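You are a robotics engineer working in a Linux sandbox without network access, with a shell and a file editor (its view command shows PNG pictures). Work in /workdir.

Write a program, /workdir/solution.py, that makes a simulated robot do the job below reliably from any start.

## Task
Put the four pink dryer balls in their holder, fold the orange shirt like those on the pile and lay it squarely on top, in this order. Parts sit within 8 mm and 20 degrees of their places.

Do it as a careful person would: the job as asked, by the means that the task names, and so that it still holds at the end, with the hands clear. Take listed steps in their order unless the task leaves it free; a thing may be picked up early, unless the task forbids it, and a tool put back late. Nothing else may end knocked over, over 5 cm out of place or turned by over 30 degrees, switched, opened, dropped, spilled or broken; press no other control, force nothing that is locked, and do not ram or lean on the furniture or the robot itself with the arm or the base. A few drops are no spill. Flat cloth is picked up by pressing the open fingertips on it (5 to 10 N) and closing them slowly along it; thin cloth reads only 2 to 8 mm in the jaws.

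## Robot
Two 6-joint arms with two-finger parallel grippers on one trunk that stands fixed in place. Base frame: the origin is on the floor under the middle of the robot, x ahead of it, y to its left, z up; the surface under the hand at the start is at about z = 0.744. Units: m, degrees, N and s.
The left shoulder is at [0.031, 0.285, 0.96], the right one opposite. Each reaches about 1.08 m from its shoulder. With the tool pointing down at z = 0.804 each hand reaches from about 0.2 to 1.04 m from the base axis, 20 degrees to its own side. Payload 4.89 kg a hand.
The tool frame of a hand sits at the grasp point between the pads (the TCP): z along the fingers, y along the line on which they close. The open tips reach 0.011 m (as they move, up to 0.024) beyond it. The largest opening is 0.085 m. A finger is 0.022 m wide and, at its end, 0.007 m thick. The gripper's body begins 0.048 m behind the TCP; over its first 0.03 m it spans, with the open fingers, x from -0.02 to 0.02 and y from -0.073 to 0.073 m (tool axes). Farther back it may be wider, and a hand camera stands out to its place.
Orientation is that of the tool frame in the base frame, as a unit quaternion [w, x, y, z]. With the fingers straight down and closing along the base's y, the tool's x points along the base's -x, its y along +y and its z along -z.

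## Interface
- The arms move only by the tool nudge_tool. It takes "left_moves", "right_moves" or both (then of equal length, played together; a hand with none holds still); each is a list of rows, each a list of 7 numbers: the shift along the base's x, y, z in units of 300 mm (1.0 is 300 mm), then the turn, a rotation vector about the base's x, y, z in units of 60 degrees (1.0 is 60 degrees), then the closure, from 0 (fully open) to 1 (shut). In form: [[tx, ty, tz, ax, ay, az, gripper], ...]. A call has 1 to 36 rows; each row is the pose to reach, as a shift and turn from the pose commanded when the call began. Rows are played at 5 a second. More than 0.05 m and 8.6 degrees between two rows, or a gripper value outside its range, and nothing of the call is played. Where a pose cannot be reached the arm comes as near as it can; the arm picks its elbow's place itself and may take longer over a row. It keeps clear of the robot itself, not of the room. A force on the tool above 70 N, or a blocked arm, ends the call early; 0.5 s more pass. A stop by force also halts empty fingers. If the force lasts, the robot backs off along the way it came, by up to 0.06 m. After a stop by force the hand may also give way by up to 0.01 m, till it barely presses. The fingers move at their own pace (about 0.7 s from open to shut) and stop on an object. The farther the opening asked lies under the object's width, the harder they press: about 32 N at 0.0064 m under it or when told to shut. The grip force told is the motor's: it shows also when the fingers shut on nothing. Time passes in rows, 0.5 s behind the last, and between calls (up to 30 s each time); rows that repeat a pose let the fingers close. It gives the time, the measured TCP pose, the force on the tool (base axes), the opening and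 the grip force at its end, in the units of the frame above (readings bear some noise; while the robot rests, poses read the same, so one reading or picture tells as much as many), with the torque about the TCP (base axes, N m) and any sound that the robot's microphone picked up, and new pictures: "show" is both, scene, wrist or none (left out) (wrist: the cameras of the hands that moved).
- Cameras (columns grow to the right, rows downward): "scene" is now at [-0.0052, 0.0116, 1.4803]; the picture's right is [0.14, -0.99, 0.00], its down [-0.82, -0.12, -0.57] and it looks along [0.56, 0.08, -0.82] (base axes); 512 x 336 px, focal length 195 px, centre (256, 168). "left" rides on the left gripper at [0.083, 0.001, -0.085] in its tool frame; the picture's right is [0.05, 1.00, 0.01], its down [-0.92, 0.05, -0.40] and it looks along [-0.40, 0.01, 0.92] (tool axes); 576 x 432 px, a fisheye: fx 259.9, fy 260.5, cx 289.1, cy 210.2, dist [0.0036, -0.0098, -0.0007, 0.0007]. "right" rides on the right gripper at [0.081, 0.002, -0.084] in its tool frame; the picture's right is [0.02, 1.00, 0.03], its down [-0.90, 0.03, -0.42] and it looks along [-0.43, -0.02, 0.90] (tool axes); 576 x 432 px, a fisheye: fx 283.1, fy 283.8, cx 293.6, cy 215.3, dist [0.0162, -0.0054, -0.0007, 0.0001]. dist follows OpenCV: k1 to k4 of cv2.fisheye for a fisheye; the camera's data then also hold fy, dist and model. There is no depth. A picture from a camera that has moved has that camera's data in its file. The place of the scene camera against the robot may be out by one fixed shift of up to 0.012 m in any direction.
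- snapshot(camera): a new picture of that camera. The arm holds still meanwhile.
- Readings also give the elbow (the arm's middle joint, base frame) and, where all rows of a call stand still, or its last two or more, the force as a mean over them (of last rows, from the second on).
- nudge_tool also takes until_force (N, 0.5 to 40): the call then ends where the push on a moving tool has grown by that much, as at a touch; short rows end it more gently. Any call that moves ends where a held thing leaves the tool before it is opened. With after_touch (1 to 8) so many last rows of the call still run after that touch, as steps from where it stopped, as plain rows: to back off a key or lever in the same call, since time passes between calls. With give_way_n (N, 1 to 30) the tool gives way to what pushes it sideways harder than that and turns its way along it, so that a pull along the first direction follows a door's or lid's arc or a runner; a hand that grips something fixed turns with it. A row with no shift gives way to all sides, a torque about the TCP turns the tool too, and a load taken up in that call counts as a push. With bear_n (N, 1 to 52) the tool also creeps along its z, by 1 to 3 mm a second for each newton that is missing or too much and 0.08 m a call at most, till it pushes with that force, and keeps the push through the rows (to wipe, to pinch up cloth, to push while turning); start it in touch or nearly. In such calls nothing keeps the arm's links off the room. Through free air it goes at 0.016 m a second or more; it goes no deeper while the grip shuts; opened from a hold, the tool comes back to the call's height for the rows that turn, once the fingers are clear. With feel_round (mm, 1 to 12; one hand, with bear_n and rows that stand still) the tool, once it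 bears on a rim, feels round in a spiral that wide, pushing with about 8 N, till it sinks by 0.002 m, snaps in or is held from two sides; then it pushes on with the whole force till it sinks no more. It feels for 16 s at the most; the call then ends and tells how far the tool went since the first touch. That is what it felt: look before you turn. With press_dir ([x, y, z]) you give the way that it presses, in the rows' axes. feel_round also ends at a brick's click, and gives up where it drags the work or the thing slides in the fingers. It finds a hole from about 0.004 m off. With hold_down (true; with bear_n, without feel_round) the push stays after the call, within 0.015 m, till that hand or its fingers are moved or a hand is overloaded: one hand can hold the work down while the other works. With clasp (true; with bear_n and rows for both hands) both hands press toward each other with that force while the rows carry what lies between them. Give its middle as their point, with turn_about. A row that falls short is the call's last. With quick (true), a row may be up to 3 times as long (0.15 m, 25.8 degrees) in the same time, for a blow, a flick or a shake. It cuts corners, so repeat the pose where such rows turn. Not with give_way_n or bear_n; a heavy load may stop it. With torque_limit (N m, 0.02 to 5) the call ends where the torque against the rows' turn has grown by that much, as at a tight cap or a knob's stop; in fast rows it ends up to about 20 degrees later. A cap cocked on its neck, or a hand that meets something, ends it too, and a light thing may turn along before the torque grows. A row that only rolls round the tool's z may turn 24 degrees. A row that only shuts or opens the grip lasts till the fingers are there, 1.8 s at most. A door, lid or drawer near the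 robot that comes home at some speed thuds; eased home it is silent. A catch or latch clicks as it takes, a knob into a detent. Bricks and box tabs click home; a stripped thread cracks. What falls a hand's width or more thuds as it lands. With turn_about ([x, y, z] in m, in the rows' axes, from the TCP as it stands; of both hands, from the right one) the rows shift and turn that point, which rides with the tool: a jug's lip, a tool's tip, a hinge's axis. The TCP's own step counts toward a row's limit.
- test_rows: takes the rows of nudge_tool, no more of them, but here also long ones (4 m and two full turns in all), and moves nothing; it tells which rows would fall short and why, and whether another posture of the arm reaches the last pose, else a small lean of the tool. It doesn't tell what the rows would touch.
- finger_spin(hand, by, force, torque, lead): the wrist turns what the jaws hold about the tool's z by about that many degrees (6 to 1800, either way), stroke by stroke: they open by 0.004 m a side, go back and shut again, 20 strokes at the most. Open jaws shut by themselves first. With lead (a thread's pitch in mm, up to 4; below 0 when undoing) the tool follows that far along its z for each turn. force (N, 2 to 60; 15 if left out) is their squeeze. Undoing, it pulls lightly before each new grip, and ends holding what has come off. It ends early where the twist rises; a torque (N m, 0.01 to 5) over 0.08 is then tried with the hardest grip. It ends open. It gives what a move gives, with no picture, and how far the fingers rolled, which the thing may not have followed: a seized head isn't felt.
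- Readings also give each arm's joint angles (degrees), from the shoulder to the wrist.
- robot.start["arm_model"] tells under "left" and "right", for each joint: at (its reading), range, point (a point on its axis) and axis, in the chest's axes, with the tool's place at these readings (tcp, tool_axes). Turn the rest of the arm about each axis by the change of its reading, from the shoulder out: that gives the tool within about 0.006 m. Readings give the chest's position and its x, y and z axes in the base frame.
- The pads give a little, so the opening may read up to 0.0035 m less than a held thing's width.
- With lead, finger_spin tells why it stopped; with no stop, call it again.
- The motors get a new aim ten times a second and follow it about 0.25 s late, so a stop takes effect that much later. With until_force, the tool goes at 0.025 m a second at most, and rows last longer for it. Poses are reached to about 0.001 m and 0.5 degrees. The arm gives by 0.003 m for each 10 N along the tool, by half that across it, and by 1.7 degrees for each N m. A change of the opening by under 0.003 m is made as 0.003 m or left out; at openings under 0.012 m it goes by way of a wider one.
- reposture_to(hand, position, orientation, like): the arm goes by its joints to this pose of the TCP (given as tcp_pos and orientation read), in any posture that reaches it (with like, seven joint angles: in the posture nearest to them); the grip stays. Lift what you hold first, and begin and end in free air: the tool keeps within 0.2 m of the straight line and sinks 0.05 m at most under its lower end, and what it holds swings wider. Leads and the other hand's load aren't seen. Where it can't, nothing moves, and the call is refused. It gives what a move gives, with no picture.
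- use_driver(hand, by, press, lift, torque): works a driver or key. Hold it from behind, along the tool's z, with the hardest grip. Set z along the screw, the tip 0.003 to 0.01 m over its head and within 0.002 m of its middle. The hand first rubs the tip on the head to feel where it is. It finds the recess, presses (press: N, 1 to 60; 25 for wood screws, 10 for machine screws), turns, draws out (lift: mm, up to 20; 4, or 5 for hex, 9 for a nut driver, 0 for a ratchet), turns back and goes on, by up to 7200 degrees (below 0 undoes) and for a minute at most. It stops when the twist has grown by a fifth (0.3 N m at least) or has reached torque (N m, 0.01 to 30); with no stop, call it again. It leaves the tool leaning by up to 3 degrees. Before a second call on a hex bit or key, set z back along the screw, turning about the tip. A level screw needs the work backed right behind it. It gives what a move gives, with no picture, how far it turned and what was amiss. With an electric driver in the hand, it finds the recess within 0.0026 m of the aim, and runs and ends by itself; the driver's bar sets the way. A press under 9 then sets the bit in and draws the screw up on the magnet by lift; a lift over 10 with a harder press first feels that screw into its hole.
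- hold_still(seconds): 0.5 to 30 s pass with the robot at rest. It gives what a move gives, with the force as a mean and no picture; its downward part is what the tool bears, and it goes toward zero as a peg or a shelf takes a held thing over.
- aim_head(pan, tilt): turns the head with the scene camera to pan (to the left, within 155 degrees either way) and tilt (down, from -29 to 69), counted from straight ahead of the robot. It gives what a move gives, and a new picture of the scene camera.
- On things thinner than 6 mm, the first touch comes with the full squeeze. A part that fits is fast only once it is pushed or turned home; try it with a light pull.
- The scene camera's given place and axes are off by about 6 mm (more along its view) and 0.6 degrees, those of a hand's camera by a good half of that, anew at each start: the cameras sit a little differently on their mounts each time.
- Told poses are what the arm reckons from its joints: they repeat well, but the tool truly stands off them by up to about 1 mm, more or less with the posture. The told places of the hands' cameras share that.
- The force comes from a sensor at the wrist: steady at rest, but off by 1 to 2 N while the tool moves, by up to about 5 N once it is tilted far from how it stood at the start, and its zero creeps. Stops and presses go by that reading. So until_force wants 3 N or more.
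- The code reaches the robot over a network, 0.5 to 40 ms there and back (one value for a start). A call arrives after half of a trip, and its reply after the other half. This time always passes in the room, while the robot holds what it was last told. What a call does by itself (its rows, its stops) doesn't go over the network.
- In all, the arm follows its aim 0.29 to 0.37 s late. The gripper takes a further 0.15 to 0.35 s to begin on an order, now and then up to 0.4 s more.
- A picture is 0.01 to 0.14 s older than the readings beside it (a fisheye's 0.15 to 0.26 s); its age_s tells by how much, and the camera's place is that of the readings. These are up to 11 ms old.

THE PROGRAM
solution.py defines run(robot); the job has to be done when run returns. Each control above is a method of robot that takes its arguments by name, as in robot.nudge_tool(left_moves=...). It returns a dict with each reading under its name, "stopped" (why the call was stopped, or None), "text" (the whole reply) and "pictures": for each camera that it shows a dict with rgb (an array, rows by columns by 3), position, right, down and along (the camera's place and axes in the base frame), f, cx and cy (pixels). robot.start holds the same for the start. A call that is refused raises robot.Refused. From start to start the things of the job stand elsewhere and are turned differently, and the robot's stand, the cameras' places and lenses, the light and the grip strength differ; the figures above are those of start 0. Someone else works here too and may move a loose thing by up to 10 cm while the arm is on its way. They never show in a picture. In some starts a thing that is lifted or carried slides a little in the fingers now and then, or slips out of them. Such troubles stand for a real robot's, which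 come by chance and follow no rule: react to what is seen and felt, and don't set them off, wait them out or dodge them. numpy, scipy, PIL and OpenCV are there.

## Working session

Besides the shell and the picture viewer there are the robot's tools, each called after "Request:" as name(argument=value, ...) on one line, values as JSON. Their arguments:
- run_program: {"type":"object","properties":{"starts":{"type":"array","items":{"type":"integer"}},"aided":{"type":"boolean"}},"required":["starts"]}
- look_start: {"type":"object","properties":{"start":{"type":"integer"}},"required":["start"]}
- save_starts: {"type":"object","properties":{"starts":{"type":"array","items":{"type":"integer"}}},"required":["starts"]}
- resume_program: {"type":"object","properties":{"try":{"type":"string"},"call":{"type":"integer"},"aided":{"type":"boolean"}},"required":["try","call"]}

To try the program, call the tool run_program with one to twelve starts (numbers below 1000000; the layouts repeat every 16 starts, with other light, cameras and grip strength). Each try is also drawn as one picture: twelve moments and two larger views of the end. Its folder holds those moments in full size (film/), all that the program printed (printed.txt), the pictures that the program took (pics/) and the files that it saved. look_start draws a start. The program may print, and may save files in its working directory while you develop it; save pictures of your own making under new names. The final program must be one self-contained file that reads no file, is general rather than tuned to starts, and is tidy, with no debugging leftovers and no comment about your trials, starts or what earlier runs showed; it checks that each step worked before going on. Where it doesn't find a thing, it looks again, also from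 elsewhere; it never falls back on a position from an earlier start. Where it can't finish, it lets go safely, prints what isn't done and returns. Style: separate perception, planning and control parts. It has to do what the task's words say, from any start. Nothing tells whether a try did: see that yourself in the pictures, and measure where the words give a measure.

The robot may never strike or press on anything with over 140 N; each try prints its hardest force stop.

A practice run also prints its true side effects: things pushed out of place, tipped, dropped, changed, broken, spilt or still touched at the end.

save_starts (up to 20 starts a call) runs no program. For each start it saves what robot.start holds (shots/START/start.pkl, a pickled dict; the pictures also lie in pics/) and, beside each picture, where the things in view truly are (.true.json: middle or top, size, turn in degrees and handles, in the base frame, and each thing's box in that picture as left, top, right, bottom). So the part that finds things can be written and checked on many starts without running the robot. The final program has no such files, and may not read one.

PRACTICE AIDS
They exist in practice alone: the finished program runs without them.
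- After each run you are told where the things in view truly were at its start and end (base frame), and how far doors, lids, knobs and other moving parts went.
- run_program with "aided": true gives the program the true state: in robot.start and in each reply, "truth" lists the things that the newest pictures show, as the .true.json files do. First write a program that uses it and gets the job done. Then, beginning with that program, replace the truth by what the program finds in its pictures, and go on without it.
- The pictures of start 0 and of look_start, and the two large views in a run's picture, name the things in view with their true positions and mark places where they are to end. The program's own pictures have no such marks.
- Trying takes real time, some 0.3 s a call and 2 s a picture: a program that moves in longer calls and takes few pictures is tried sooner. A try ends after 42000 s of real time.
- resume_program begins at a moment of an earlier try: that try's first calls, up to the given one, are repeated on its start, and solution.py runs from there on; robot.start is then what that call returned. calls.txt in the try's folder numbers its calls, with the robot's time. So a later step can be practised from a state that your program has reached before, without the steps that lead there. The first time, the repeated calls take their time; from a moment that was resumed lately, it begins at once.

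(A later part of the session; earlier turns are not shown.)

```bash
cd /workdir/dev && cat src/22_plan_shirt.py src/30_control.py
```

```text
def leaned(hand, tips, rot, gap=0.0):
    """A pose with the fingertips at `tips`, swung outward from `rot` no more than reaching needs."""
    axis = at(-left_of(heading(outward_yaw(hand, tips))), 0)
    homeward = at(unit(ARM_BASE[hand][:2] - tips[:2]), 0)
    for short in np.arange(0, 0.3, 0.02):
        for angle in range(0, int(np.interp(tips[2] - NOMINAL_TABLE_Z, (0.01, 0.25), (41, 101))), 5):
            pose = tips_pose(tips + short * homeward, turn(axis, angle) @ rot, gap)
            if reaches(hand, *pose[:2], 0.02):
                return pose
    return tips_pose(tips, rot, gap)


def tips_pose(tips, rot, gap):
    """The pose that has the lowest edge of the fingertips at the height of `tips`."""
    return Pose(tips + FINGER_WIDTH / 2 * abs(rot[2, 0]) * UP - tip_reach(gap) * rot[:, 2], rot, gap)


def level_jaws(hand, tips, yaw, gap):
    """A pose whose jaws close level, as nearly across `yaw` as reaching allows."""
    outward = outward_yaw(hand, tips)
    for share in (0.0, 0.25, 0.5, 0.75, 1.0):
        for lean in range(0, 41, 5):
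            pose = tips_pose(tips, tool_axes(yaw + share * wrap(outward - yaw), lean), gap)
            if reaches(hand, *pose[:2]):
                return pose
    return pose


def edge_axes(inward, tilt, camera_side):
    """Jaws one over the other, for an edge: the tips swing toward the yaw `inward` by `tilt`.

    The camera is to the left (`camera_side` 1) or to the right (-1) of that way.
    """
    return tool_axes(inward - 90 * camera_side, 0.0, tilt * camera_side)


def lower_tip_pose(tip, rot, gap):
    """The pose that has the outer edge of the lower fingertip at `tip`."""
    return tips_pose(tip + (gap / 2 + FINGER_THICKNESS) * np.sign(rot[2, 1]) * rot[:, 1], rot, gap)


def nearest_yaw(hand, place, yaw):
    """Of the two yaws that close the jaws along the same line, the easier one for the wrist."""
    outward = outward_yaw(hand, place)
    return outward + wrap(yaw - outward, 180)


def nearer_hand(*places):
    return min(HANDS, key=lambda hand: max(distance(ARM_BASE[hand][:2], place[:2]) for place in places))


def reach_cost(hand, places, height=0.0):
    """Zero where a hand works at ease at a height over the table; steep where it cannot."""
    radius = np.linalg.norm(places - ARM_BASE[hand][:2], axis=-1)
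    limit = np.interp(height, (0.0, 0.4, 0.6, 0.82), (1.04, 1.03, 0.98, 0.85))
    return (np.maximum(radius - limit + 0.17, 0) + 20 * np.maximum(radius - limit, 0)
            + 5 * np.maximum(0.38 - radius, 0))


def crowding_cost(clearance, wanted):
    """Grows as cloth comes nearer than `wanted` to other things or to the table's edges."""
    return np.maximum(wanted - clearance, 0) + 60 * np.maximum(0.015 - clearance, 0)


def table_places(table, step=0.02):
    deep, along = np.meshgrid(np.arange(0.02, table.DEPTH, step), np.arange(0.05, 1.1, step))
    return table.corner + deep.reshape(-1, 1) * table.inward + along.reshape(-1, 1) * table.rightward


def covering(outline):
    """Places along an outline and inside it, dense enough to miss no obstacle."""
    rim = along([*outline, outline[0]], 0.07)
    return np.vstack([rim, (rim[::4] + rim.mean(0)) / 2])


Trail = namedtuple("Trail", "cost holder start end")


def plan_trail(table, room, holder, length=0.42):
    """A stroke that trails the hanging shirt's tip out on the table, toward the free hand."""
    options = []
    starts = table_places(table)
    for swing in (0, -20, 20):
        way = SIDE[holder] * heading(table.yaw + 90 + swing)
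        track = starts[:, None] + np.linspace(0, length, 7)[:, None] * way
        cost = (crowding_cost(np.minimum(room(track), table.margin(track)).min(1) - 0.11, 0.08)
                + reach_cost(holder, starts, 0.82) + reach_cost(holder, track[:, -1], 0.5)
                + 2 * reach_cost(OTHER[holder], track[:, 2]) + 0.05 * np.abs(track[:, 1, 1]) + abs(swing) / 2000)
        options.append(Trail(cost.min(), holder, *track[cost.argmin(), [0, -1]]))
    return min(options, key=lambda option: option.cost)


def plan_frame(table, room, lying, swept, grips):
    """The best axes for the shirt on the table, with its hem away from the robot.

    In those axes the outline `lying` has to be on the table and `swept` clear of other things;
    `grips` are the left hand's (u, v, height), which the right hand mirrors.
    """
    origins, options = table_places(table), []
    for swing in range(-40, 57, 6):
        frame = Frame(origins[:, None], table.yaw + swing)
        cost = (crowding_cost(room(frame.to_base(covering(swept))).min(1), 0.05)
                + crowding_cost(table.margin(frame.to_base(lying)).min(1), 0.04)
                + 0.05 * np.abs(origins[:, 1]) + abs(frame.yaw) / 1500)
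        for hand in HANDS:
            for u, v, height in grips:
                cost += reach_cost(hand, frame.to_base([SIDE[hand] * u, v])[:, 0], height)
        options.append((cost.min(), Frame(origins[cost.argmin()], frame.yaw)))
    return min(options, key=lambda option: option[0])[1]


def plan_cuff_frame(table, room):
    """Where the shirt is laid while it is held by both cuffs."""
    return plan_frame(table, room, mirrored([(0.25, 0), (0.14, 0.21)]),
                      mirrored([(0.43, -0.03), (0.43, 0.16), (0.2, 0.34)]),
                      [(0.38, 0, 0), (0.38, 0.3, 0.33), (0.11, 0.18, 0)])


def plan_fold_frame(table, room):
    """Where the shirt is spread out and folded."""
    return plan_frame(table, room, mirrored([(0.16, -0.215), (0.27, -0.05), (0.27, 0.0), (0.14, 0.21)]),
                      mirrored([(0.24, -0.28), (0.39, -0.1), (0.39, 0.02), (0.2, 0.22)]),
                      [(0.11, 0.185, 0), (0.11, -0.3, 0.45), (0.16, -0.22, 0), (0.36, -0.02, 0), (0.06, 0.17, 0)])


def spreading_path(frame, side, cuff, table):
    """(place, height, swing) that swing a pinched cuff out to where the sleeve lies at ease."""
    start = frame.to_local(cuff) * [side, 1] - ARMPIT
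    length = distance(CUFF, ARMPIT) - 0.03
    if table.margin(cuff) < 0.035:
        length = np.clip(np.linalg.norm(start) - 0.03, 0.13, length)
    first, last = yaw_of(start), yaw_of(CUFF - ARMPIT)
    steps = ((0.25, 0.75, 0.08), (0.8, 0.68, 0.1), (1.0, 0.9, 0.04), (1.0, 1.0, 0.012), (1.0, 0.98, 0.003))
    return [(frame.to_base((ARMPIT + reach * length * heading(first + share * (last - first))) * [side, 1]),
             height, -10 * side * share) for share, reach, height in steps]


def side_fold_path(frame, sleeve, half, pinch):
    """(place, height) that fold a side over at `half` from the middle; the pinch takes up some cloth."""
    u, v = frame.to_local(sleeve)
    length = abs(u) - pinch / 2 - half
    return [(frame.to_base([np.sign(u) * (half + out * length), v]), up * length)
            for out, up in ((0.97, 0.33), (0.3, 0.83), (-0.33, 0.86), (-0.82, 0.48), (-1.0, 0.1))]


# Where a hand holds an edge of the folded shirt, and the way its fingers point, in the shirt's axes.
Grip = namedtuple("Grip", "place inward camera_side")


def grip_pose(hand, grip, frame, z, gap, ground, tilt, droop=0.0, roll=None):
    """The pose for a grip, as near to `tilt` and to the cloth's `droop` as the arm allows.

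    `roll` turns the jaws about the fingers, as far as the wrist lets it; it is given as the
    angle and the wrist's roll to be expected there.
    """
    tip = at(frame.to_base(grip.place), z)

    def pose(option):
        rot = turn(at(-frame.axes[0], 0), option[1]) @ edge_axes(frame.yaw + grip.inward, option[0], grip.camera_side)
        if roll:
            rot = rot @ turn(UP, roll[0])
            wrist = roll[1] + wrap(posture(hand, *tips_pose(tip, rot, gap)[:2]).roll - roll[1])
            rot = rot @ turn(UP, np.clip(wrist, -160, 160) - wrist)
        return lower_tip_pose(tip, rot, gap) if gap else tips_pose(tip, rot, gap)

    options = [(angle, pitch) for angle in range(tilt, 27, -4) for pitch in range(0, 71, 5)]
    options.sort(key=lambda option: tilt - option[0] + 0.8 * abs(option[1] - droop))
    return easiest(hand, map(pose, options), ground)


def side_grip(hand, place, frame, z, ground):
    """A grip from the side, pointing ahead no more than reaching needs."""
    grips = [Grip(np.array(place), SIDE[hand] * (ahead - 90), -SIDE[hand]) for ahead in range(0, 61, 10)]

    def cost(grip):
        rot = edge_axes(frame.yaw + grip.inward, 46, grip.camera_side)
        return strain(hand, lower_tip_pose(at(frame.to_base(place), z), rot, 0.02), ground)

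    return min(grips, key=cost)


HalfFold = namedtuple("HalfFold", "grip rot path")


def plan_half_fold(hand, frame, u, start, end, z, ground):
    """A grip on a shoulder and the poses that turn it over, from v = `start` to v = `end`."""
    side = SIDE[hand]

    def middle_roll(camera_side):
        rot = edge_axes(frame.yaw - 90 * side, 48, camera_side) @ turn(UP, -90 * side)
        return posture(hand, at(frame.to_base([u, 0]), z + 0.15), rot).roll

    camera_side = min((1, -1), key=lambda option: abs(middle_roll(option)) - 10 * side * option)
    ahead = side_grip(hand, (u, end), frame, z + 0.02, ground).inward + 90 * side

    def pose(share, rise, angle, tilt, gap=0.0):
        grip = Grip(np.array([u, start + share * (end - start)]), share * ahead - 90 * side, camera_side)
        return grip_pose(hand, grip, frame, z + rise * (end - start), gap, ground, tilt,
                         roll=(-side * angle, middle_roll(camera_side) + side * (90 - angle)))

    steps = ((0.03, 0.14, 15, 40), (0.2, 0.34, 50, 44), (0.47, 0.45, 90, 48), (0.75, 0.4, 130, 48),
             (0.93, 0.21, 165, 48), (1.0, 0.085, 180, 48))
    return HalfFold(Grip(np.array([u, start]), -90 * side, camera_side), pose(0, 0, 0, 36, 0.014).rot,
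                    [pose(*step) for step in steps])


# How the held edge of a hanging packet goes from upright to flat: the shares of the packet's
# length by which it is back and up, and the droop of the cloth at the fingers.
LAYING = ((1.05, 1.0, 55), (0.25, 0.47, 25), (0.0, 0.05, 0))
CARRY_TILT = 60


def laying_poses(grips, packet, z, ground, steps=LAYING):
    """The poses that lay a hanging packet on a surface at height z, or lift it off, in reverse."""
    frame, path = Frame(packet.centre, packet.yaw), []
    for back, rise, droop in steps:
        path.append({})
        for hand, grip in grips.items():
            length = grip.place[1] + packet.size[0] / 2
            moved = grip._replace(place=grip.place - [0, back * length])
            pose = grip_pose(hand, moved, frame, z + rise * length, 0.008, ground, CARRY_TILT, droop)
            path[-1][hand] = pose._replace(gap=0.0)
    return path


def laying_cost(grips, packet, z, ground):
    """Grows with the strain on the arms and with how far the jaws are from lying flat at the end."""
    path = laying_poses(grips, packet, z, ground)
    return (20 * max(strain(hand, pose, ground) for poses in path for hand, pose in poses.items())
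            + max(1 - abs(pose.rot[2, 1]) for pose in path[-1].values()))


def plan_carry(grips, packet, z, target, target_z, ground):
    """Poses that lift the packet till it hangs, take it over the target and lay it down there."""
    high = max(z, target_z) + 0.03
    count = int(distance(packet.centre, target.centre) / 0.018) + 6
    crossing = []
    for share in (1 - np.cos(np.linspace(0, np.pi, count))) / 2:
        box = Box(packet.centre + share * (target.centre - packet.centre), packet.size,
                  packet.yaw + share * wrap(target.yaw - packet.yaw))
        crossing.append(laying_poses(grips, box, high, ground, LAYING[:1])[0])
    rising = laying_poses(grips, packet, z, ground)[-2::-1] + crossing[:1]
    return rising, crossing[1:], laying_poses(grips, target, target_z, ground)


def collar_grip(hand, packet, depth, target):
    """A grip on the middle of the collar's edge, with the wrist far from its limits."""
    def roll(side):
        return max(abs(posture(hand, at(box.centre, NOMINAL_TABLE_Z), edge_axes(box.yaw + 180, 50, side)).roll)
                   for box in (packet, target))
    return Grip(np.array([0.0, packet.size[0] / 2 - depth]), 180.0, min((1, -1), key=roll))


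def plan_stopover(table, room, ground, packet, target, side_grips, hand):
    """A place on the table where two hands can lay the packet and one can take it by the collar."""
    places = table_places(table, 0.04)
    places = places[(room(places) > 0.17) & (table.margin(places) > 0.13)]
    middle = (packet.centre + ARM_BASE[hand][:2] + 0.35 * heading(packet.yaw)) / 2
    options = []
    for place in sorted(places, key=lambda place: distance(place, middle))[:40:2]:
        for yaw in (packet.yaw + target.yaw) / 2 + np.array([0, 20, -20]):
            box = Box(place, packet.size, yaw)
            grip = collar_grip(hand, box, -0.01, target)
            lift = grip_pose(hand, grip, Frame(place, yaw), table.z, FULL_GAP, ground, 48)
            cost = 20 * strain(hand, lift, ground) + 1 - abs(lift.rot[2, 1])
            options.append((cost + (laying_cost(side_grips, box, table.z, ground) if cost < 0.4 else 9), box))
            if options[-1][0] < 0.56:
                return box
    return min(options, key=lambda option: option[0])[1]


# ======================================================================================
# Control
# ======================================================================================

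ROW_TIME = 0.2
ROW_SHIFT, ROW_TURN = 0.049, 8.4
BRISK, STEADY, SLOW = 0.42, 0.23, 0.1

# A leg takes hands to poses: at a top speed, in at least so many rows, eased or evenly.
Leg = namedtuple("Leg", "poses speed rows eased", defaults=(STEADY, 1, False))


def pause(rows=1):
    return Leg({}, rows=rows)


def rows_apart(a, b):
    """How many of the longest plain rows lie between two poses."""
    return max(distance(a.pos, b.pos) / ROW_SHIFT, np.linalg.norm(turn_between(a.rot, b.rot)) / ROW_TURN)


class Rig:
    """Both arms: moves given as poses in the base frame, readings and pictures."""

    def __init__(self, robot):
        self.robot = robot
        self.reading = robot.start
        self.aim = {hand: self.measured(hand) for hand in HANDS}

    def measured(self, hand):
        w, x, y, z = self.reading[hand + "_orientation"]
        return Pose(np.array(self.reading[hand + "_tcp_pos"], float),
                    Rotation.from_quat([x, y, z, w]).as_matrix(), min(self.gap(hand), FULL_GAP))

    def gap(self, hand):
        return float(self.reading[hand + "_finger_gap"])

    def tips(self, hand):
        return self.aim[hand].pos + tip_reach(self.aim[hand].gap) * self.aim[hand].rot[:, 2]

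    def look(self, camera):
        return View(self.robot.snapshot(camera=camera)["pictures"][camera])

    def face(self, point):
        """Turn the head to a point and return what it sees."""
        offset = point - [0.0, 0.0, 1.49]
        tilt = np.clip(-yaw_of((np.hypot(offset[0], offset[1]), offset[2])), -28, 68)
        self.reading = self.robot.aim_head(pan=yaw_of(offset), tilt=float(tilt))
        return View(self.reading["pictures"]["scene"])

    def move(self, *legs, **options):
        """Play legs in turn, passing over a few rows that fall short. Returns whether they ran through."""
        rows, skips = self._rows(legs), 0
        while rows:
            missed = self._play(rows[:36], options)
            if self.reading["stopped"] or (missed and skips == 4):
                return False
            if missed:
                rest, skips = missed + rows[36:], skips + 1
                rows = self._rows([Leg(row, BRISK) for row in rest[min(skips, len(rest) - 1):]])
            else:
                rows = rows[36:]
        return True

    def _rows(self, legs):
        hands = [hand for hand in HANDS if any(hand in leg.poses for leg in legs)] or ["left"]
        rows = [{hand: self.aim[hand] for hand in hands}]
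        for leg in legs:
            paths = {hand: self._path(hand, rows[-1][hand], leg.poses.get(hand, Pose())) for hand in hands}
            length = max(length for _, length in paths.values()) * (np.pi / 2 if leg.eased else 1)
            count = max(leg.rows, int(np.ceil(length / (leg.speed * ROW_TIME))))
            shares = np.arange(1, count + 1) / count
            if leg.eased:
                shares = (1 - np.cos(np.pi * shares)) / 2
            rows += [{hand: paths[hand][0](share) for hand in hands} for share in shares]
        return rows[1:]

    @staticmethod
    def _path(hand, start, goal):
        """A straight path as a function of its share, and its length with turns counted in."""
        goal = Pose(*(old if new is None else new for old, new in zip(start, goal)))
        axis = np.cross(start.rot[:, 2], goal.rot[:, 2])
        swing = yaw_of((start.rot[:, 2] @ goal.rot[:, 2], np.linalg.norm(axis)))
        twist = yaw_of((turn(axis, swing) @ start.rot).T @ goal.rot[:, 0])

        def pose(share):
            return Pose(start.pos + share * (goal.pos - start.pos),
                        turn(axis, swing * share) @ start.rot @ turn(UP, twist * share),
                        start.gap + share * (goal.gap - start.gap))

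        if abs(twist) > 20:
            rolls = [posture(hand, *pose(share)[:2]).roll for share in np.linspace(0, 1, 9)]
            if np.abs(np.diff(rolls)).max() > 200:
                twist -= 360 * np.sign(twist)
        return pose, max(distance(start.pos, goal.pos), np.hypot(swing, twist) * ROW_SHIFT / ROW_TURN)

    def _play(self, rows, options):
        """One call. Returns the rows that a shortfall left unplayed."""
        options = dict(options)
        for hand in rows[0]:
            start, track = self.aim[hand], [row[hand] for row in rows]
            options[hand + "_moves"] = [
                [*((pose.pos - start.pos) / 0.3).tolist(),
                 *(turn_between(start.rot, pose.rot) / 60).tolist(),
                 float(np.clip(1 - pose.gap / FULL_GAP, 0, 1))] for pose in track]
            if any(rows_apart(a, b) > 1 for a, b in zip([start] + track, track)):
                options["quick"] = True
        self.reading = self.robot.nudge_tool(**options)
        short = re.search(r"out of reach[^\n]*?rows? (\d+)", self.reading["text"])
        for hand, goal in rows[-1].items():
            here = self.measured(hand)
            gap = rows[min(int(short[1]), len(rows)) - 1][hand].gap if short else goal.gap
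            lost = self.reading["stopped"] or short or rows_apart(here, goal) > 0.4
            self.aim[hand] = Pose(here.pos, here.rot, gap) if lost else goal
        arrived = all(rows_apart(self.aim[hand], goal) < 0.4 and self.aim[hand].gap == goal.gap
                      for hand, goal in rows[-1].items())
        return rows[int(short[1]) - 1:] if short and not arrived else []

    def travel(self, poses, clear_z, *then):
        """Take hands to poses, crossing the table no lower than `clear_z`."""
        rise, cross = {}, {}
        for hand, pose in poses.items():
            here = self.aim[hand].pos
            if distance(here[:2], pose.pos[:2]) > 0.03:
                if here[2] < clear_z - 0.005:
                    rise[hand] = Pose(at(here, clear_z))
                if pose.pos[2] < clear_z - 0.005:
                    cross[hand] = pose._replace(pos=at(pose.pos, clear_z))
        legs = [Leg(rise, BRISK)] if rise else []
        legs.append(Leg({**poses, **cross}, BRISK))
        legs += [Leg(poses)] if cross else []
        return self.move(*legs, *then)

    def touch_down(self, hand, depth):
        """Lower a hand till it touches. Returns the fingertips' height, or None."""
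        if self.move(Leg({hand: Pose(self.aim[hand].pos - depth * UP)}, 0.02), until_force=3.5):
            return None
        return self.measured(hand).pos[2] - tip_reach(self.gap(hand))
```

```bash
cd /workdir/dev && cat src/40_job.py src/50_run.py
```

```text
# ======================================================================================
# The job
# ======================================================================================

class Scene:
    """What is known of the table and the things on it, and the looks that keep it fresh."""

    LOOKOUTS = ((0.55, 0.33), (0.68, 0.22), (0.4, 0.55), (0.38, 0.25))

    def __init__(self, rig):
        self.rig = rig
        self.z = NOMINAL_TABLE_Z
        self.table = self.holder = self.pile = self.heap = None
        self.balls = []
        self.bearing = 0.0

    @property
    def clear_z(self):
        return self.z + 0.15

    def overview(self, lookout):
        x, y = self.LOOKOUTS[lookout % len(self.LOOKOUTS)]
        swing = turn(UP, np.clip(self.bearing, -25, 25))
        poses = {hand: Pose(swing @ [x, y * SIDE[hand], self.z + 0.38], swing @ tool_axes(0), FULL_GAP)
                 for hand in HANDS}
        self.rig.travel(poses, self.clear_z, pause(2))
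        return [self.rig.look(camera) for camera in ("scene",) + HANDS]

    def survey(self):
        """Find everything, measuring the table's height by touch."""
        views = []
        for lookout in range(len(self.LOOKOUTS)):
            views += self.overview(lookout)
            if self._identify(views):
                break
            views.append(self.rig.face(at(0.7 * heading(self.bearing), self.z)))
        else:
            raise Stuck("the table, the holder, the pile or the shirt was not found")
        self._feel_height()
        self._identify(views)

    def _identify(self, views):
        grid = Grid((0.65, 0.0), 1.0, 0.004)

        def nearest_sighting(finder, place_of):
            seen = [(view, finder(view, grid, self.z)) for view in views]
            seen = [(distance(view.pos[:2], place_of(found)) / (view.pos[2] - self.z), found)
                    for view, found in seen if found is not None]
            return min(seen, key=lambda sighting: sighting[0])[1] if seen else None

        holder = nearest_sighting(find_holder, lambda box: box.centre)
        pile = nearest_sighting(find_pile, lambda box: box.centre)
        heap = nearest_sighting(find_heap, lambda place: place)
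        places = [box.centre for box in (holder, pile) if box] + ([] if heap is None else [heap])
        if places:
            self.bearing = yaw_of(np.mean(places, axis=0))
        if len(places) < 3:
            return False
        table = find_table(views, self.z, np.array(places))
        if table is None:
            return False
        self.holder, self.pile, self.heap, self.table = holder, pile, heap, table
        self.list_balls(views)
        return True

    def list_balls(self, views):
        """Merge the balls of several views, trusting the steepest sighting of each."""
        grid = Grid((0.65, 0.0), 1.0, 0.004)
        seen = [(distance(view.pos[:2], ball) / (view.pos[2] - self.z), ball)
                for view in views for ball in find_balls(view, grid, self.z)]
        self.balls = []
        for slant, ball in sorted(seen, key=lambda sighting: sighting[0]):
            if (slant < 1.6 and self.table.margin(ball) > -0.02
                    and all(distance(ball, known) > 0.042 for known in self.balls)):
                self.balls.append(ball)

    def room(self, places, but=None):
        """Free distance round places, up to the holder, the pile and the balls."""
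        free = np.minimum(box_distance(self.holder, places), box_distance(self.pile, places) - 0.01)
        for ball in self.balls:
            if but is None or distance(ball, but) > 0.03:
                free = np.minimum(free, np.linalg.norm(places[..., :2] - ball, axis=-1) - BALL_RADIUS)
        return free

    def ground(self, place, radius):
        """The height of the highest known thing within a radius of a place."""
        if box_distance(self.pile, place) < radius + 0.01:
            return self.z + PILE_HEIGHT
        return self.z + (2.4 * BALL_RADIUS if box_distance(self.holder, place) < radius else 0.0)

    def free_spot(self, hands, near):
        """An empty place on the table that the hands reach with their fingers down."""
        places = Grid(near, 0.6, 0.03).places().reshape(-1, 2)
        free = np.minimum(self.room(places), self.table.margin(places))
        free = np.minimum(free, np.linalg.norm(places - self.heap, axis=1) - 0.13)
        merit = np.minimum(free, 0.12) - 0.1 * np.linalg.norm(places - near, axis=1)
        for place in places[np.argsort(-merit)]:
            if all(reaches(hand, at(place, self.z + rise), tool_axes(outward_yaw(hand, place)), 0.03)
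                   for hand in hands for rise in (0.0, 0.16)):
                return place
        raise Stuck("no free place on the table is within reach")

    def _feel_height(self):
        spot = self.free_spot(["right"], (self.heap + self.pile.centre) / 2)
        above = Pose(at(spot, self.z + 0.045), tool_axes(outward_yaw("right", spot)), 0.0)
        self.rig.travel({"right": above}, self.clear_z, pause())
        height = self.rig.touch_down("right", 0.055)
        if height is None:
            raise Stuck("the table's top was not felt")
        self.z = self.table.z = height
        self.rig.move(Leg({"right": Pose(at(spot, self.clear_z))}))


class BallStowing:
    """Takes the loose balls to the holder's cells, one by one."""

    GRASP_HEIGHT = 0.036
    SEATED = 0.014

    def __init__(self, rig, scene):
        self.rig, self.scene = rig, scene

    def run(self):
        scene = self.scene
        for attempt in range(16):
            loose = [ball for ball in scene.balls if not self._seated(ball)]
            if loose and self._stow(min(loose, key=lambda ball: distance(ball, scene.holder.centre))):
                continue
            if not loose and not self._empty_cells(self._holder_hand()):
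                return
            views = scene.overview(attempt)
            grid = Grid(scene.holder.centre, 0.3, 0.003)
            sightings = (find_holder(view, grid, scene.z) for view in reversed(views))
            scene.holder = next((box for box in sightings if box), scene.holder)
            scene.list_balls(views)
            self._empty_cells(self._holder_hand())
        raise Stuck("not all four balls are in the holder")

    def _seated(self, ball):
        return min(distance(ball, cell) for cell in holder_cells(self.scene.holder)) < self.SEATED

    def _holder_hand(self):
        return min(HANDS, key=lambda hand: distance(ARM_BASE[hand][:2], self.scene.holder.centre))

    def _go(self, hand, pose):
        """Bring a hand to rest at a pose while the other one waits on its own side."""
        idle = OTHER[hand]
        aside = Pose(np.array([0.45, 0.5 * SIDE[idle], self.scene.z + 0.36]), tool_axes(0))
        self.rig.travel({hand: pose, idle: aside}, self.scene.clear_z, pause(2))

    def _holds_ball(self, hand):
        return self.rig.aim[hand].gap < 0.03 < self.rig.gap(hand)

    def _refresh_balls(self, hand, view, centre, radius):
        """Replace what is known of the balls round a place by what a close view shows."""
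        scene = self.scene
        seen = find_balls(view, Grid(centre, radius + 0.04, 0.0015), scene.z)
        if self._holds_ball(hand):
            toward_held = unit(self.rig.aim[hand].pos - view.pos)
            seen = [ball for ball in seen
                    if unit(at(ball, scene.z + BALL_RADIUS) - view.pos) @ toward_held < 0.955]
        seen = [ball for ball in seen if distance(ball, centre) < radius]
        scene.balls = seen + [ball for ball in scene.balls if distance(ball, centre) >= radius
                              and all(distance(ball, new) > 0.04 for new in seen)]
        return seen

    def _empty_cells(self, hand):
        """Look at the holder from above and return its empty cells."""
        scene = self.scene
        for height in (0.26, 0.26, 0.38, 0.26, 0.45, 0.26):
            self._go(hand, viewpoint(hand, at(scene.holder.centre, scene.z), height))
            view = self.rig.look(hand)
            holder = find_holder(view, Grid(scene.holder.centre, 0.25, 0.001), scene.z)
            if holder is None:
                continue
            shift = distance(holder.centre, scene.holder.centre)
            scene.holder = holder
            if shift < 0.025 and height < 0.3:
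                balls = self._refresh_balls(hand, view, holder.centre, 0.085)
                return [cell for cell in holder_cells(holder)
                        if all(distance(cell, ball) > self.SEATED for ball in balls)]
        raise Stuck("the ball holder is no longer to be seen")

    def _stow(self, ball):
        """Take one ball to the holder, or nearer to the hand that reaches the holder."""
        scene = self.scene
        hand = self._holder_hand()
        if self._grasp_pose(hand, ball) is not None:
            return self._pick(hand, ball) and self._put_in_holder(hand)
        hand = OTHER[hand]
        if not self._pick(hand, ball):
            return False
        spot = scene.free_spot(HANDS, ball)
        low = Pose(at(spot, scene.z + self.GRASP_HEIGHT + 0.012), tool_axes(outward_yaw(hand, spot)))
        self._go(hand, low)
        self.rig.touch_down(hand, 0.025)
        self._let_go(hand)
        scene.balls.append(spot)
        return True

    def _grasp_pose(self, hand, ball):
        scene = self.scene
        lifted = 0.012 if box_distance(scene.holder, ball) < 0 else 0.0
        middle = at(ball, scene.z + BALL_RADIUS + lifted)
        rot = plan_ball_grasp(hand, middle, lambda spots: scene.room(spots, but=ball))
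        if rot is None:
            return None
        return Pose(middle - (self.GRASP_HEIGHT - BALL_RADIUS) * rot[:, 2], rot, 0.078)

    def _pick(self, hand, ball):
        rig, scene = self.rig, self.scene
        back = 0.13
        for _ in range(7):
            grasp = self._grasp_pose(hand, ball)
            if grasp is None:
                return False
            self._go(hand, grasp._replace(pos=grasp.pos - back * grasp.rot[:, 2]))
            seen = self._refresh_balls(hand, rig.look(hand), ball, 0.13 if back > 0.1 else 0.035)
            seen = [found for found in seen if not self._seated(found)]
            if not seen:
                if back > 0.1:
                    return False
                back = 0.16
                continue
            found = min(seen, key=lambda place: distance(place, ball))
            shift, ball = found - ball, found
            if back < 0.1 and np.linalg.norm(shift) < 0.01:
                break
            back = 0.055 if np.linalg.norm(shift) < 0.03 else 0.13
        else:
            return False
        goal = grasp.pos + at(shift, 0)
        arrived = rig.move(Leg({hand: Pose(goal - 0.04 * grasp.rot[:, 2])}, SLOW), Leg({hand: Pose(goal)}, SLOW))
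        if arrived:
            rig.move(Leg({hand: Pose(gap=0.056)}), Leg({hand: Pose(gap=0.02)}))
        rig.move(Leg({hand: Pose(goal + 0.02 * UP)}, SLOW), Leg({hand: Pose(goal + 0.02 * UP - 0.11 * grasp.rot[:, 2])}))
        scene.balls = [known for known in scene.balls if distance(known, ball) > 0.02]
        return self._holds_ball(hand)

    def _put_in_holder(self, hand):
        rig, scene = self.rig, self.scene
        for _ in range(4):
            cells = self._empty_cells(hand)
            if not self._holds_ball(hand):
                return False
            if not cells:
                raise Stuck("the holder has no empty cell for the ball in hand")
            cell = max(cells, key=lambda place: distance(place, ARM_BASE[hand][:2]))
            rot = plan_ball_release(hand, at(cell, scene.z + 0.04), scene.holder)
            if rot is None:
                raise Stuck("the holder is out of reach")
            beyond = tip_reach(rig.gap(hand)) - (self.GRASP_HEIGHT - BALL_RADIUS)
            tips_below = beyond * abs(rot[2, 2]) + FINGER_WIDTH / 2 * abs(rot[2, 0])
            rim = scene.z + HOLDER_HEIGHT * scene.holder.size.mean() / 0.123
            goal = at(cell, rim + tips_below + 0.002) - (self.GRASP_HEIGHT - BALL_RADIUS) * rot[:, 2]
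            self._go(hand, Pose(goal + 0.05 * UP, rot))
            if not self._holds_ball(hand):
                return False
            if holder_in_place(rig.look(hand), scene.holder, scene.z):
                break
        else:
            raise Stuck("the holder does not stay in place")
        rig.move(Leg({hand: Pose(goal + 0.018 * UP)}, SLOW))
        rig.move(Leg({hand: Pose(goal)}, 0.025), until_force=5)
        self._let_go(hand)
        self._empty_cells(hand)
        return True

    def _let_go(self, hand):
        here = self.rig.aim[hand]
        self.rig.move(Leg({hand: Pose(gap=min(self.rig.gap(hand) + 0.01, FULL_GAP))}), pause(2),
                      Leg({hand: Pose(here.pos + 0.02 * UP - 0.03 * here.rot[:, 2])}, SLOW),
                      Leg({hand: Pose(here.pos + 0.05 * UP - 0.07 * here.rot[:, 2])}))


def fold_and_stack(rig, scene):
    unfolding, folding, stacking = (step(rig, scene) for step in (Unfolding, Folding, Stacking))
    stacking.look_at_pile()
    for _ in range(8):
        try:
            return stacking.run(*folding.run(*unfolding.run()))
        except Setback as setback:
            print(f"Beginning again with the shirt: {setback}.")
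            unfolding.put_down()
    raise Stuck("it went wrong too often")


def run(robot):
    rig = Rig(robot)
    scene = Scene(rig)
    undone = ["the balls are not all in their holder", "the shirt is not folded on the pile"]
    try:
        scene.survey()
        BallStowing(rig, scene).run()
        del undone[0]
        fold_and_stack(rig, scene)
        print("Done: the balls are in their holder and the folded shirt lies on the pile.")
    except (Stuck, robot.Refused) as reason:
        ClothHandling(rig, scene).put_down()
        print(f"Not done: {' and '.join(undone)} ({reason}).")
```

```bash
cd /workdir/dev && cat src/45_shirt.py
```

```text
class ClothHandling:
    """Pinching, carrying, releasing and looking at the shirt on the table."""

    def __init__(self, rig, scene):
        self.rig, self.scene = rig, scene
        self.yaws = {}

    def move(self, *legs):
        if not self.rig.move(*legs):
            raise Setback("an arm was held up")

    def travel(self, poses, *then):
        """Take some hands to poses while an idle one waits on its own side."""
        idle = {hand: self.aside(hand) for hand in HANDS if not self.holds(hand)}
        if not self.rig.travel({**idle, **poses}, self.scene.clear_z, *then):
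            raise Setback("an arm was held up")

    def aside(self, hand):
        return Pose(np.array([0.42, 0.58 * SIDE[hand], self.scene.z + 0.3]), tool_axes(0), FULL_GAP)

    def holds(self, hand):
        return self.rig.aim[hand].gap == 0 and self.rig.gap(hand) > 0.0012

    def check_hold(self, *hands):
        if not all(self.holds(hand) for hand in hands):
            raise Setback("the shirt is not in the fingers")

    def view(self, centre, height, slant=0.22):
        """Look down on a place with the nearer hand."""
        hand = nearer_hand(centre)
        yaw = self.scene.table.yaw / 2 if height > 0.38 else None
        self.travel({hand: viewpoint(hand, at(centre, self.scene.z), height, yaw, slant)._replace(gap=FULL_GAP)},
                    pause(2))
        return self.rig.look(hand)

    def outline(self, view, centre, level):
        shape = Silhouette(view, self.scene.table, centre, self.scene.z + level)
        if shape.area < 0.002:
            raise Setback("the shirt is not where it was expected")
        self.scene.heap = shape.places.mean(0)
        return shape

    def silhouette(self, centre, height=0.46, level=0.004):
        return self.outline(self.view(centre, height), centre, level)

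    def packet(self, near, level=0.0):
        """The folded shirt's silhouette and rectangle, where it lies about as the box `near`."""
        shape = self.outline(self.view(near.centre, level + 0.29, 0.05), near.centre, level + 0.014)
        return shape, shape.rectangle(near.yaw)

    def look_at_pile(self):
        scene = self.scene
        for height in (0.33, 0.45, 0.3, 0.36, 0.27):
            pile = find_top_shirt(self.view(scene.pile.centre, height, 0.05), scene.table, scene.pile.centre)
            if pile is not None:
                shift, scene.pile = distance(pile.centre, scene.pile.centre), pile
                if shift < 0.03:
                    return pile
        raise Stuck("the top shirt of the pile is not to be seen")

    def pinch(self, spots, gap=0.04):
        """Press the open fingertips on the cloth at (place, yaw) and shut them along it."""
        z = self.scene.z
        rots = {hand: level_jaws(hand, at(place, z), nearest_yaw(hand, place, yaw), gap).rot
                for hand, (place, yaw) in spots.items()}

        def poses(height, opening):
            return {hand: tips_pose(at(spots[hand][0], z + height), rots[hand], opening) for hand in spots}

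        self.travel(poses(0.04, gap), Leg(poses(0.0005, gap), 0.07), pause(1), Leg(poses(0.001, 0.0), rows=3))
        self.yaws.update({hand: yaw_of(rot[:, 1]) - 90 for hand, rot in rots.items()})
        self.check_hold(*spots)

    def scoop(self, grips, frame, rots, gaps, depth):
        """Work one fingertip of each hand under an edge, up to its grip, while the jaws close in steps."""
        def poses(short, height, gap):
            return {hand: lower_tip_pose(at(frame.to_base(grip.place) - short * heading(frame.yaw + grip.inward),
                                            self.scene.z + height), rots[hand], gap)
                    for hand, grip in grips.items()}

        shorts = np.linspace(depth + 0.008, 0, len(gaps))
        self.travel(poses(shorts[0], 0.04, gaps[0]), Leg(poses(shorts[0], 0.0, gaps[0]), 0.07))
        for short, gap in zip(shorts[1:], gaps[1:]):
            self.move(Leg({hand: Pose(gap=gap) for hand in grips}), Leg(poses(short, 0.0, gap), 0.05))
        self.move(Leg({hand: Pose(gap=0.0) for hand in grips}))
        self.check_hold(*grips)

    def held(self, hand, place, height, swing=0.0):
        """The pose that brings what a hand pinches over a place, turned by `swing`."""
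        return leaned(hand, at(place, self.scene.z + height), tool_axes(self.yaws[hand] + swing))

    def release(self, hands, gap=0.04, rows=1):
        aim = self.rig.aim
        opened = {hand: Pose(aim[hand].pos + (tip_reach(0) - tip_reach(gap)) * aim[hand].rot[:, 2], gap=gap)
                  for hand in hands}
        self.move(Leg(opened, rows=rows), pause(1),
                  Leg({hand: Pose(aim[hand].pos - 0.04 * aim[hand].rot[:, 2] + 0.02 * UP) for hand in hands}))

    def put_down(self):
        """Let go of whatever the hands hold, low over a free part of the table."""
        rig, scene = self.rig, self.scene
        for hand in sorted(HANDS, key=self.holds):
            here = rig.aim[hand].pos
            if self.holds(hand) and not self.holds(OTHER[hand]) and here[2] > scene.z + 0.08:
                spot = scene.free_spot([hand], here)
                low = Pose(at(spot, scene.z + 0.08), tool_axes(outward_yaw(hand, spot)))
                rig.travel({hand: low, OTHER[hand]: self.aside(OTHER[hand])}, min(here[2], scene.z + 0.5))
            rig.move(Leg({hand: Pose(gap=max(rig.aim[hand].gap, 0.03))}), pause(1),
                     Leg({hand: Pose(at(rig.aim[hand].pos, max(rig.aim[hand].pos[2], scene.z + 0.2)))}, SLOW))


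class Unfolding(ClothHandling):
    """Turns the shirt, however it lies, into one that lies flat on its front with its sleeves spread."""

    CUFF_TO_CUFF = 0.76

    def run(self):
        """Returns the axes of the flat shirt."""
        scene = self.scene
        goal = plan_fold_frame(scene.table, scene.room)
        shape = self._find_shirt()
        hem = find_hem(shape, goal.yaw)
        if hem is None:
            self._take_by_cuffs(shape)
            shape, hem = self._lay_by_cuffs()
        self._lay_by_hem(shape, hem, goal)
        shape = self.silhouette(goal.to_base([0, -0.04]))
        frame = find_body(shape, goal.yaw)
        if frame is None:
            raise Setback("the shirt does not lie flat")
        return self._spread_sleeves(shape, frame)

    def _find_shirt(self):
        scene = self.scene
        for lookout in range(len(scene.LOOKOUTS) + 2):
            shape = Silhouette(self.view(scene.heap, 0.42), scene.table, scene.heap, scene.z + 0.004)
            if shape.area > 0.012:
                shift, scene.heap = distance(scene.heap, shape.places.mean(0)), shape.places.mean(0)
                if shift < 0.08:
                    return shape
            else:
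                sightings = (find_heap(view, Grid((0.65, 0.0), 1.0, 0.004), scene.z) for view in scene.overview(lookout))
                scene.heap = next((place for place in sightings if place is not None), scene.heap)
        raise Stuck("the orange shirt is not to be seen on the table")

    def _grab_heap(self, hand):
        """Take hold of the top of the crumpled shirt, after a last look from close by."""
        scene = self.scene
        for _ in range(4):
            spot = scene.heap
            low = level_jaws(hand, at(spot, scene.ground(spot, 0.04) + 0.028), outward_yaw(hand, spot), 0.05)
            self.travel({hand: Pose(low.pos - 0.13 * low.rot[:, 2], low.rot, FULL_GAP)}, pause(2))
            self.outline(self.rig.look(hand), spot, 0.03)
            if distance(spot, scene.heap) < 0.035:
                break
        self.yaws[hand] = outward_yaw(hand, spot)
        self.move(Leg({hand: low._replace(pos=low.pos + 0.06 * UP)}), Leg({hand: low}, SLOW), Leg({hand: Pose(gap=0.0)}))

    def _take_by_cuffs(self, shape):
        """Get one cuff into each hand: the lowest point of a hanging shirt is a cuff."""
        scene = self.scene
        trail = plan_trail(scene.table, scene.room, "left")
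        self.rig.face(at(trail.start, scene.z + 0.2))
        heaped = shape.area < 0.06
        if heaped:
            self._grab_heap("left")
        if not self.holds("left"):
            self.pinch({"left": shape.far_end(scene.heap - [0, 0.15])}, 0.06)
        for height in (0.6 if heaped else 0.8, 0.8, 0.8):
            length = self._hang(trail, height)
            if length > 0.6:
                return self._take_lowest_point(trail, self.CUFF_TO_CUFF, "right")
            self._take_lowest_point(trail, length, "left")
        raise Setback("no cuff came to hang lowest")

    def _hang(self, trail, height):
        """Lift the shirt over the start of the trail and return how far it hangs down."""
        rig, holder = self.rig, trail.holder
        self.yaws[holder] = outward_yaw(holder, trail.start)
        self.move(Leg({holder: self.held(holder, (rig.aim[holder].pos[:2] + trail.start) / 2, 0.38),
                       OTHER[holder]: self.aside(OTHER[holder])}, BRISK),
                  Leg({holder: self.held(holder, trail.start, height - 0.08)}, BRISK),
                  Leg({holder: self.held(holder, trail.start, height)}), pause(2))
        self.check_hold(holder)
        return hanging_length(rig.look("scene"), at(trail.start, self.scene.z + height))

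    def _take_lowest_point(self, trail, length, taker):
        """Trail the hanging shirt's tip out on the table and pinch it with `taker`."""
        scene, holder = self.scene, trail.holder
        if taker == holder:
            low = self.held(holder, trail.end, 0.07)
        else:
            low = self.held(holder, 0.85 * trail.end + 0.15 * trail.start, length - 0.24)
        self.move(Leg({holder: self.held(holder, trail.start, max(length, 0.2) + 0.02)}, BRISK),
                  Leg({holder: low}, 0.35, eased=True))
        self.check_hold(holder)
        if taker == holder:
            self.release([holder], 0.07)
        spot = 0.8 * trail.start + 0.2 * trail.end
        watch = viewpoint(taker, at(spot if taker == holder else trail.start, scene.z), 0.27, scene.table.yaw)
        self.move(Leg({taker: watch._replace(gap=FULL_GAP)}, BRISK), pause(1))
        shape = self.outline(self.rig.look(taker), spot, 0.006)
        self.pinch({taker: shape.far_end(trail.end + 0.6 * unit(trail.end - trail.start))}, 0.06)

    def _pair(self, frame):
        """A function that gives both hands' poses for what they hold, at (u, v) and its mirror."""
        swing = wrap(frame.yaw + 90 - yaw_of(self.rig.tips("left") - self.rig.tips("right")))
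        return lambda u, v, height: {hand: self.held(hand, frame.to_base([SIDE[hand] * u, v]), height, swing)
                                     for hand in HANDS}

    def _lay_by_cuffs(self):
        """Stretch the shirt between its cuffs and draw it onto the table, so that its hem lies free."""
        rig, scene = self.rig, self.scene
        frame = plan_cuff_frame(scene.table, scene.room)
        both = self._pair(frame)
        raised = {hand: Pose(at(pose.pos, max(pose.pos[2], scene.z + 0.2))) for hand, pose in rig.aim.items()}
        self.move(Leg(raised, 0.3), Leg(both(0.31, 0.2, 0.31), 0.3))
        rig.move(Leg(both(0.39, 0.2, 0.31), 0.025), until_force=3)
        self.check_hold(*HANDS)
        half = distance(rig.tips("left"), rig.tips("right")) / 2 - 0.008
        self.move(Leg(both(half, 0.3, 0.26)), pause(2), Leg(both(half, 0.07, 0.04)), Leg(both(half, 0, 0.012), 0.15))
        self.release(HANDS)
        shape = self.silhouette(frame.to_base([0, 0.1]), 0.4)
        hem = find_hem(shape, frame.yaw)
        if hem is None:
            raise Setback("the hem does not lie free")
        return shape, hem

    def _lay_by_hem(self, shape, hem, goal):
        """Hang the shirt from the corners of its hem and draw it out on the table, collar first."""
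        corners = {hand: find_hem_corner(shape, hem, SIDE[hand], 0.012) for hand in HANDS}
        self.pinch({hand: (corners[hand], hem.yaw) for hand in HANDS}, 0.03)
        half = distance(*corners.values()) / 2 - 0.005
        here, there = self._pair(Frame(hem.origin, hem.yaw)), self._pair(goal)
        self.move(Leg(here(half, 0.17, 0.1)), Leg(here(half, 0.14, 0.42), 0.3), Leg(there(half, -0.1, 0.52)),
                  Leg(there(half, -0.33, 0.49)), pause(2))
        self.check_hold(*HANDS)
        self.move(*[Leg(there(half, v, height)) for v, height in ((-0.33, 0.44), (-0.28, 0.375), (-0.14, 0.32), (0.12, 0.045))],
                  Leg(there(half, 0.175, 0.012), 0.15), Leg(there(half, 0.185, 0.002), SLOW))
        self.release(HANDS, 0.03, 3)

    def _spread_sleeves(self, shape, frame):
        for _ in range(4):
            hands = [hand for hand in HANDS if find_mid_sleeve(shape, frame, SIDE[hand], MID_SLEEVE) is None]
            if not hands:
                return shape, frame
            cuffs = {hand: find_cuff(shape, frame, SIDE[hand]) for hand in hands}
            if any(distance(frame.to_local(place), (0, 0.1)) < 0.285 for place, _ in cuffs.values()):
                break
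            self.pinch(cuffs)
            paths = {hand: spreading_path(frame, SIDE[hand], cuffs[hand][0], self.scene.table) for hand in hands}
            self.move(*[Leg({hand: self.held(hand, *step) for hand, step in zip(hands, steps)}, 0.18)
                        for steps in zip(*paths.values())])
            self.release(hands, 0.04, 3)
            shape = self.silhouette(frame.to_base([0, -0.02]))
            frame = find_body(shape, frame.yaw)
            if frame is None:
                break
        raise Setback("the sleeves do not lie spread")


class Folding(ClothHandling):
    """Folds the flat shirt: both sides with their sleeves onto its back, then the collar to the hem."""

    SLEEVE_PINCH = 0.04
    SHOULDER_DEPTH = 0.02

    def run(self, shape, frame):
        """Returns the rectangle of the folded shirt, its yaw toward its collar."""
        half = self.scene.pile.size.mean() / 2
        sleeves = [find_mid_sleeve(shape, frame, SIDE[hand], MID_SLEEVE) for hand in HANDS]
        top, bottom = frame.scale * NECK_POINT[1], frame.scale * HEM_CORNER[1]
        frame = Frame(frame.origin, frame.yaw)
        for place in sleeves:
            self._fold_side(frame, place, half)
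        for _ in range(3):
            shape = self.silhouette(frame.origin, 0.36, 0.008)
            hem = shape.span(frame, 0.1, 0.25)
            wide = [hand for hand in HANDS if abs(hem[hand]) > half + 0.008]
            if not wide or _ == 2:
                break
            for hand in wide:
                self._fold_hem_corner(frame, SIDE[hand], find_hem_corner(shape, frame, SIDE[hand], 0.01))
        self._fold_in_half(shape, frame, top, bottom)
        shape, packet = self.packet(Box(frame.to_base([0, bottom - half]), None, frame.yaw))
        return shape, packet

    def _fold_side(self, frame, sleeve, half):
        """Take the middle of a sleeve to its mirror image: the side follows, the cuff lies doubled back."""
        path = side_fold_path(frame, sleeve, half, self.SLEEVE_PINCH)
        hand = nearer_hand(sleeve, path[-1][0])
        self.pinch({hand: (sleeve, frame.yaw)}, self.SLEEVE_PINCH)
        self.move(*[Leg({hand: self.held(hand, *step)}, 0.2) for step in path])
        self.check_hold(hand)
        self.release([hand], 0.035)

    def _fold_hem_corner(self, frame, side, corner):
        hand, v = nearer_hand(corner), frame.to_local(corner)[1]
        self.pinch({hand: (corner, frame.yaw)}, 0.03)
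        self.move(*[Leg({hand: self.held(hand, frame.to_base([side * u, v - 0.006]), height)}, SLOW)
                    for u, height in ((0.09, 0.025), (0.055, 0.03), (0.03, 0.01))])
        self.release([hand], 0.025)

    def _fold_in_half(self, shape, frame, top, bottom):
        """Take both shoulders from the sides and turn them over onto the hem."""
        scene, aim = self.scene, self.rig.aim
        start, end = top + 0.04, bottom - 0.038
        edges = shape.span(frame, start - 0.01, start + 0.01)
        plans = {hand: plan_half_fold(hand, frame, edges[hand] - SIDE[hand] * self.SHOULDER_DEPTH, start, end,
                                      scene.z, scene.ground) for hand in HANDS}
        self.scoop({hand: plans[hand].grip for hand in HANDS}, frame, {hand: plans[hand].rot for hand in HANDS},
                   (0.045, 0.028, 0.014), self.SHOULDER_DEPTH)
        self.move(*[Leg(dict(zip(HANDS, poses)), 0.2) for poses in zip(*(plans[hand].path for hand in HANDS))])
        self.move(Leg({hand: Pose(gap=0.025) for hand in HANDS}),
                  Leg({hand: Pose(aim[hand].pos - 0.05 * aim[hand].rot[:, 2]) for hand in HANDS}, SLOW))


class Stacking(ClothHandling):
    """Lays the folded shirt on the pile. It hangs from its open end on the way, which keeps it folded."""

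    SIDE_DEPTH, COLLAR_DEPTH = 0.036, 0.05

    def run(self, shape, packet):
        scene = self.scene
        pile = self.look_at_pile()
        level = scene.z + PILE_HEIGHT
        grips = self._side_grips(shape, packet)
        if laying_cost(grips, pile._replace(size=packet.size), level, scene.ground) > 0.33:
            hand = nearer_hand(pile.centre)
            stopover = plan_stopover(scene.table, scene.room, scene.ground, packet, pile, grips, hand)
            self._carry(grips, self.SIDE_DEPTH, packet, stopover, scene.z)
            shape, packet = self.packet(stopover)
            grips = {hand: collar_grip(hand, packet, self.COLLAR_DEPTH, pile)}
        self._carry(grips, self.SIDE_DEPTH if len(grips) == 2 else self.COLLAR_DEPTH, packet,
                    pile._replace(size=packet.size), level)
        return self.packet(pile, PILE_HEIGHT)

    def _side_grips(self, shape, packet):
        frame, v = Frame(packet.centre, packet.yaw), packet.size[0] / 2 - 0.038
        edges = shape.span(frame, v - 0.01, v + 0.01)
        return {hand: side_grip(hand, (edges[hand] - SIDE[hand] * self.SIDE_DEPTH, v), frame,
                                self.scene.z, self.scene.ground) for hand in HANDS}

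    def _carry(self, grips, depth, packet, target, level):
        scene = self.scene
        frame = Frame(packet.centre, packet.yaw)
        rots = {hand: grip_pose(hand, grip, frame, scene.z, 0.024, scene.ground, 48).rot for hand, grip in grips.items()}
        self.scoop(grips, frame, rots, (0.08, 0.06, 0.042, 0.024), depth)
        rising, crossing, laying = plan_carry(grips, packet, scene.z, target, level, scene.ground)
        self.move(*[Leg(poses, SLOW) for poses in rising])
        self.check_hold(*grips)
        self.move(*[Leg(poses) for poses in crossing], pause(1))
        self.check_hold(*grips)
        self.move(*[Leg(poses, 0.08) for poses in laying])

        def opened(short, rise):
            there = Frame(target.centre, target.yaw)
            return {hand: lower_tip_pose(at(there.to_base(grip.place) - short * heading(there.yaw + grip.inward),
                                            level + rise), laying[-1][hand].rot, 0.04) for hand, grip in grips.items()}

        self.move(Leg(opened(0, 0.008), 0.03), pause(1), Leg(opened(depth + 0.018, 0.016), 0.06),
                  Leg(opened(depth + 0.025, 0.08), 0.15))
```

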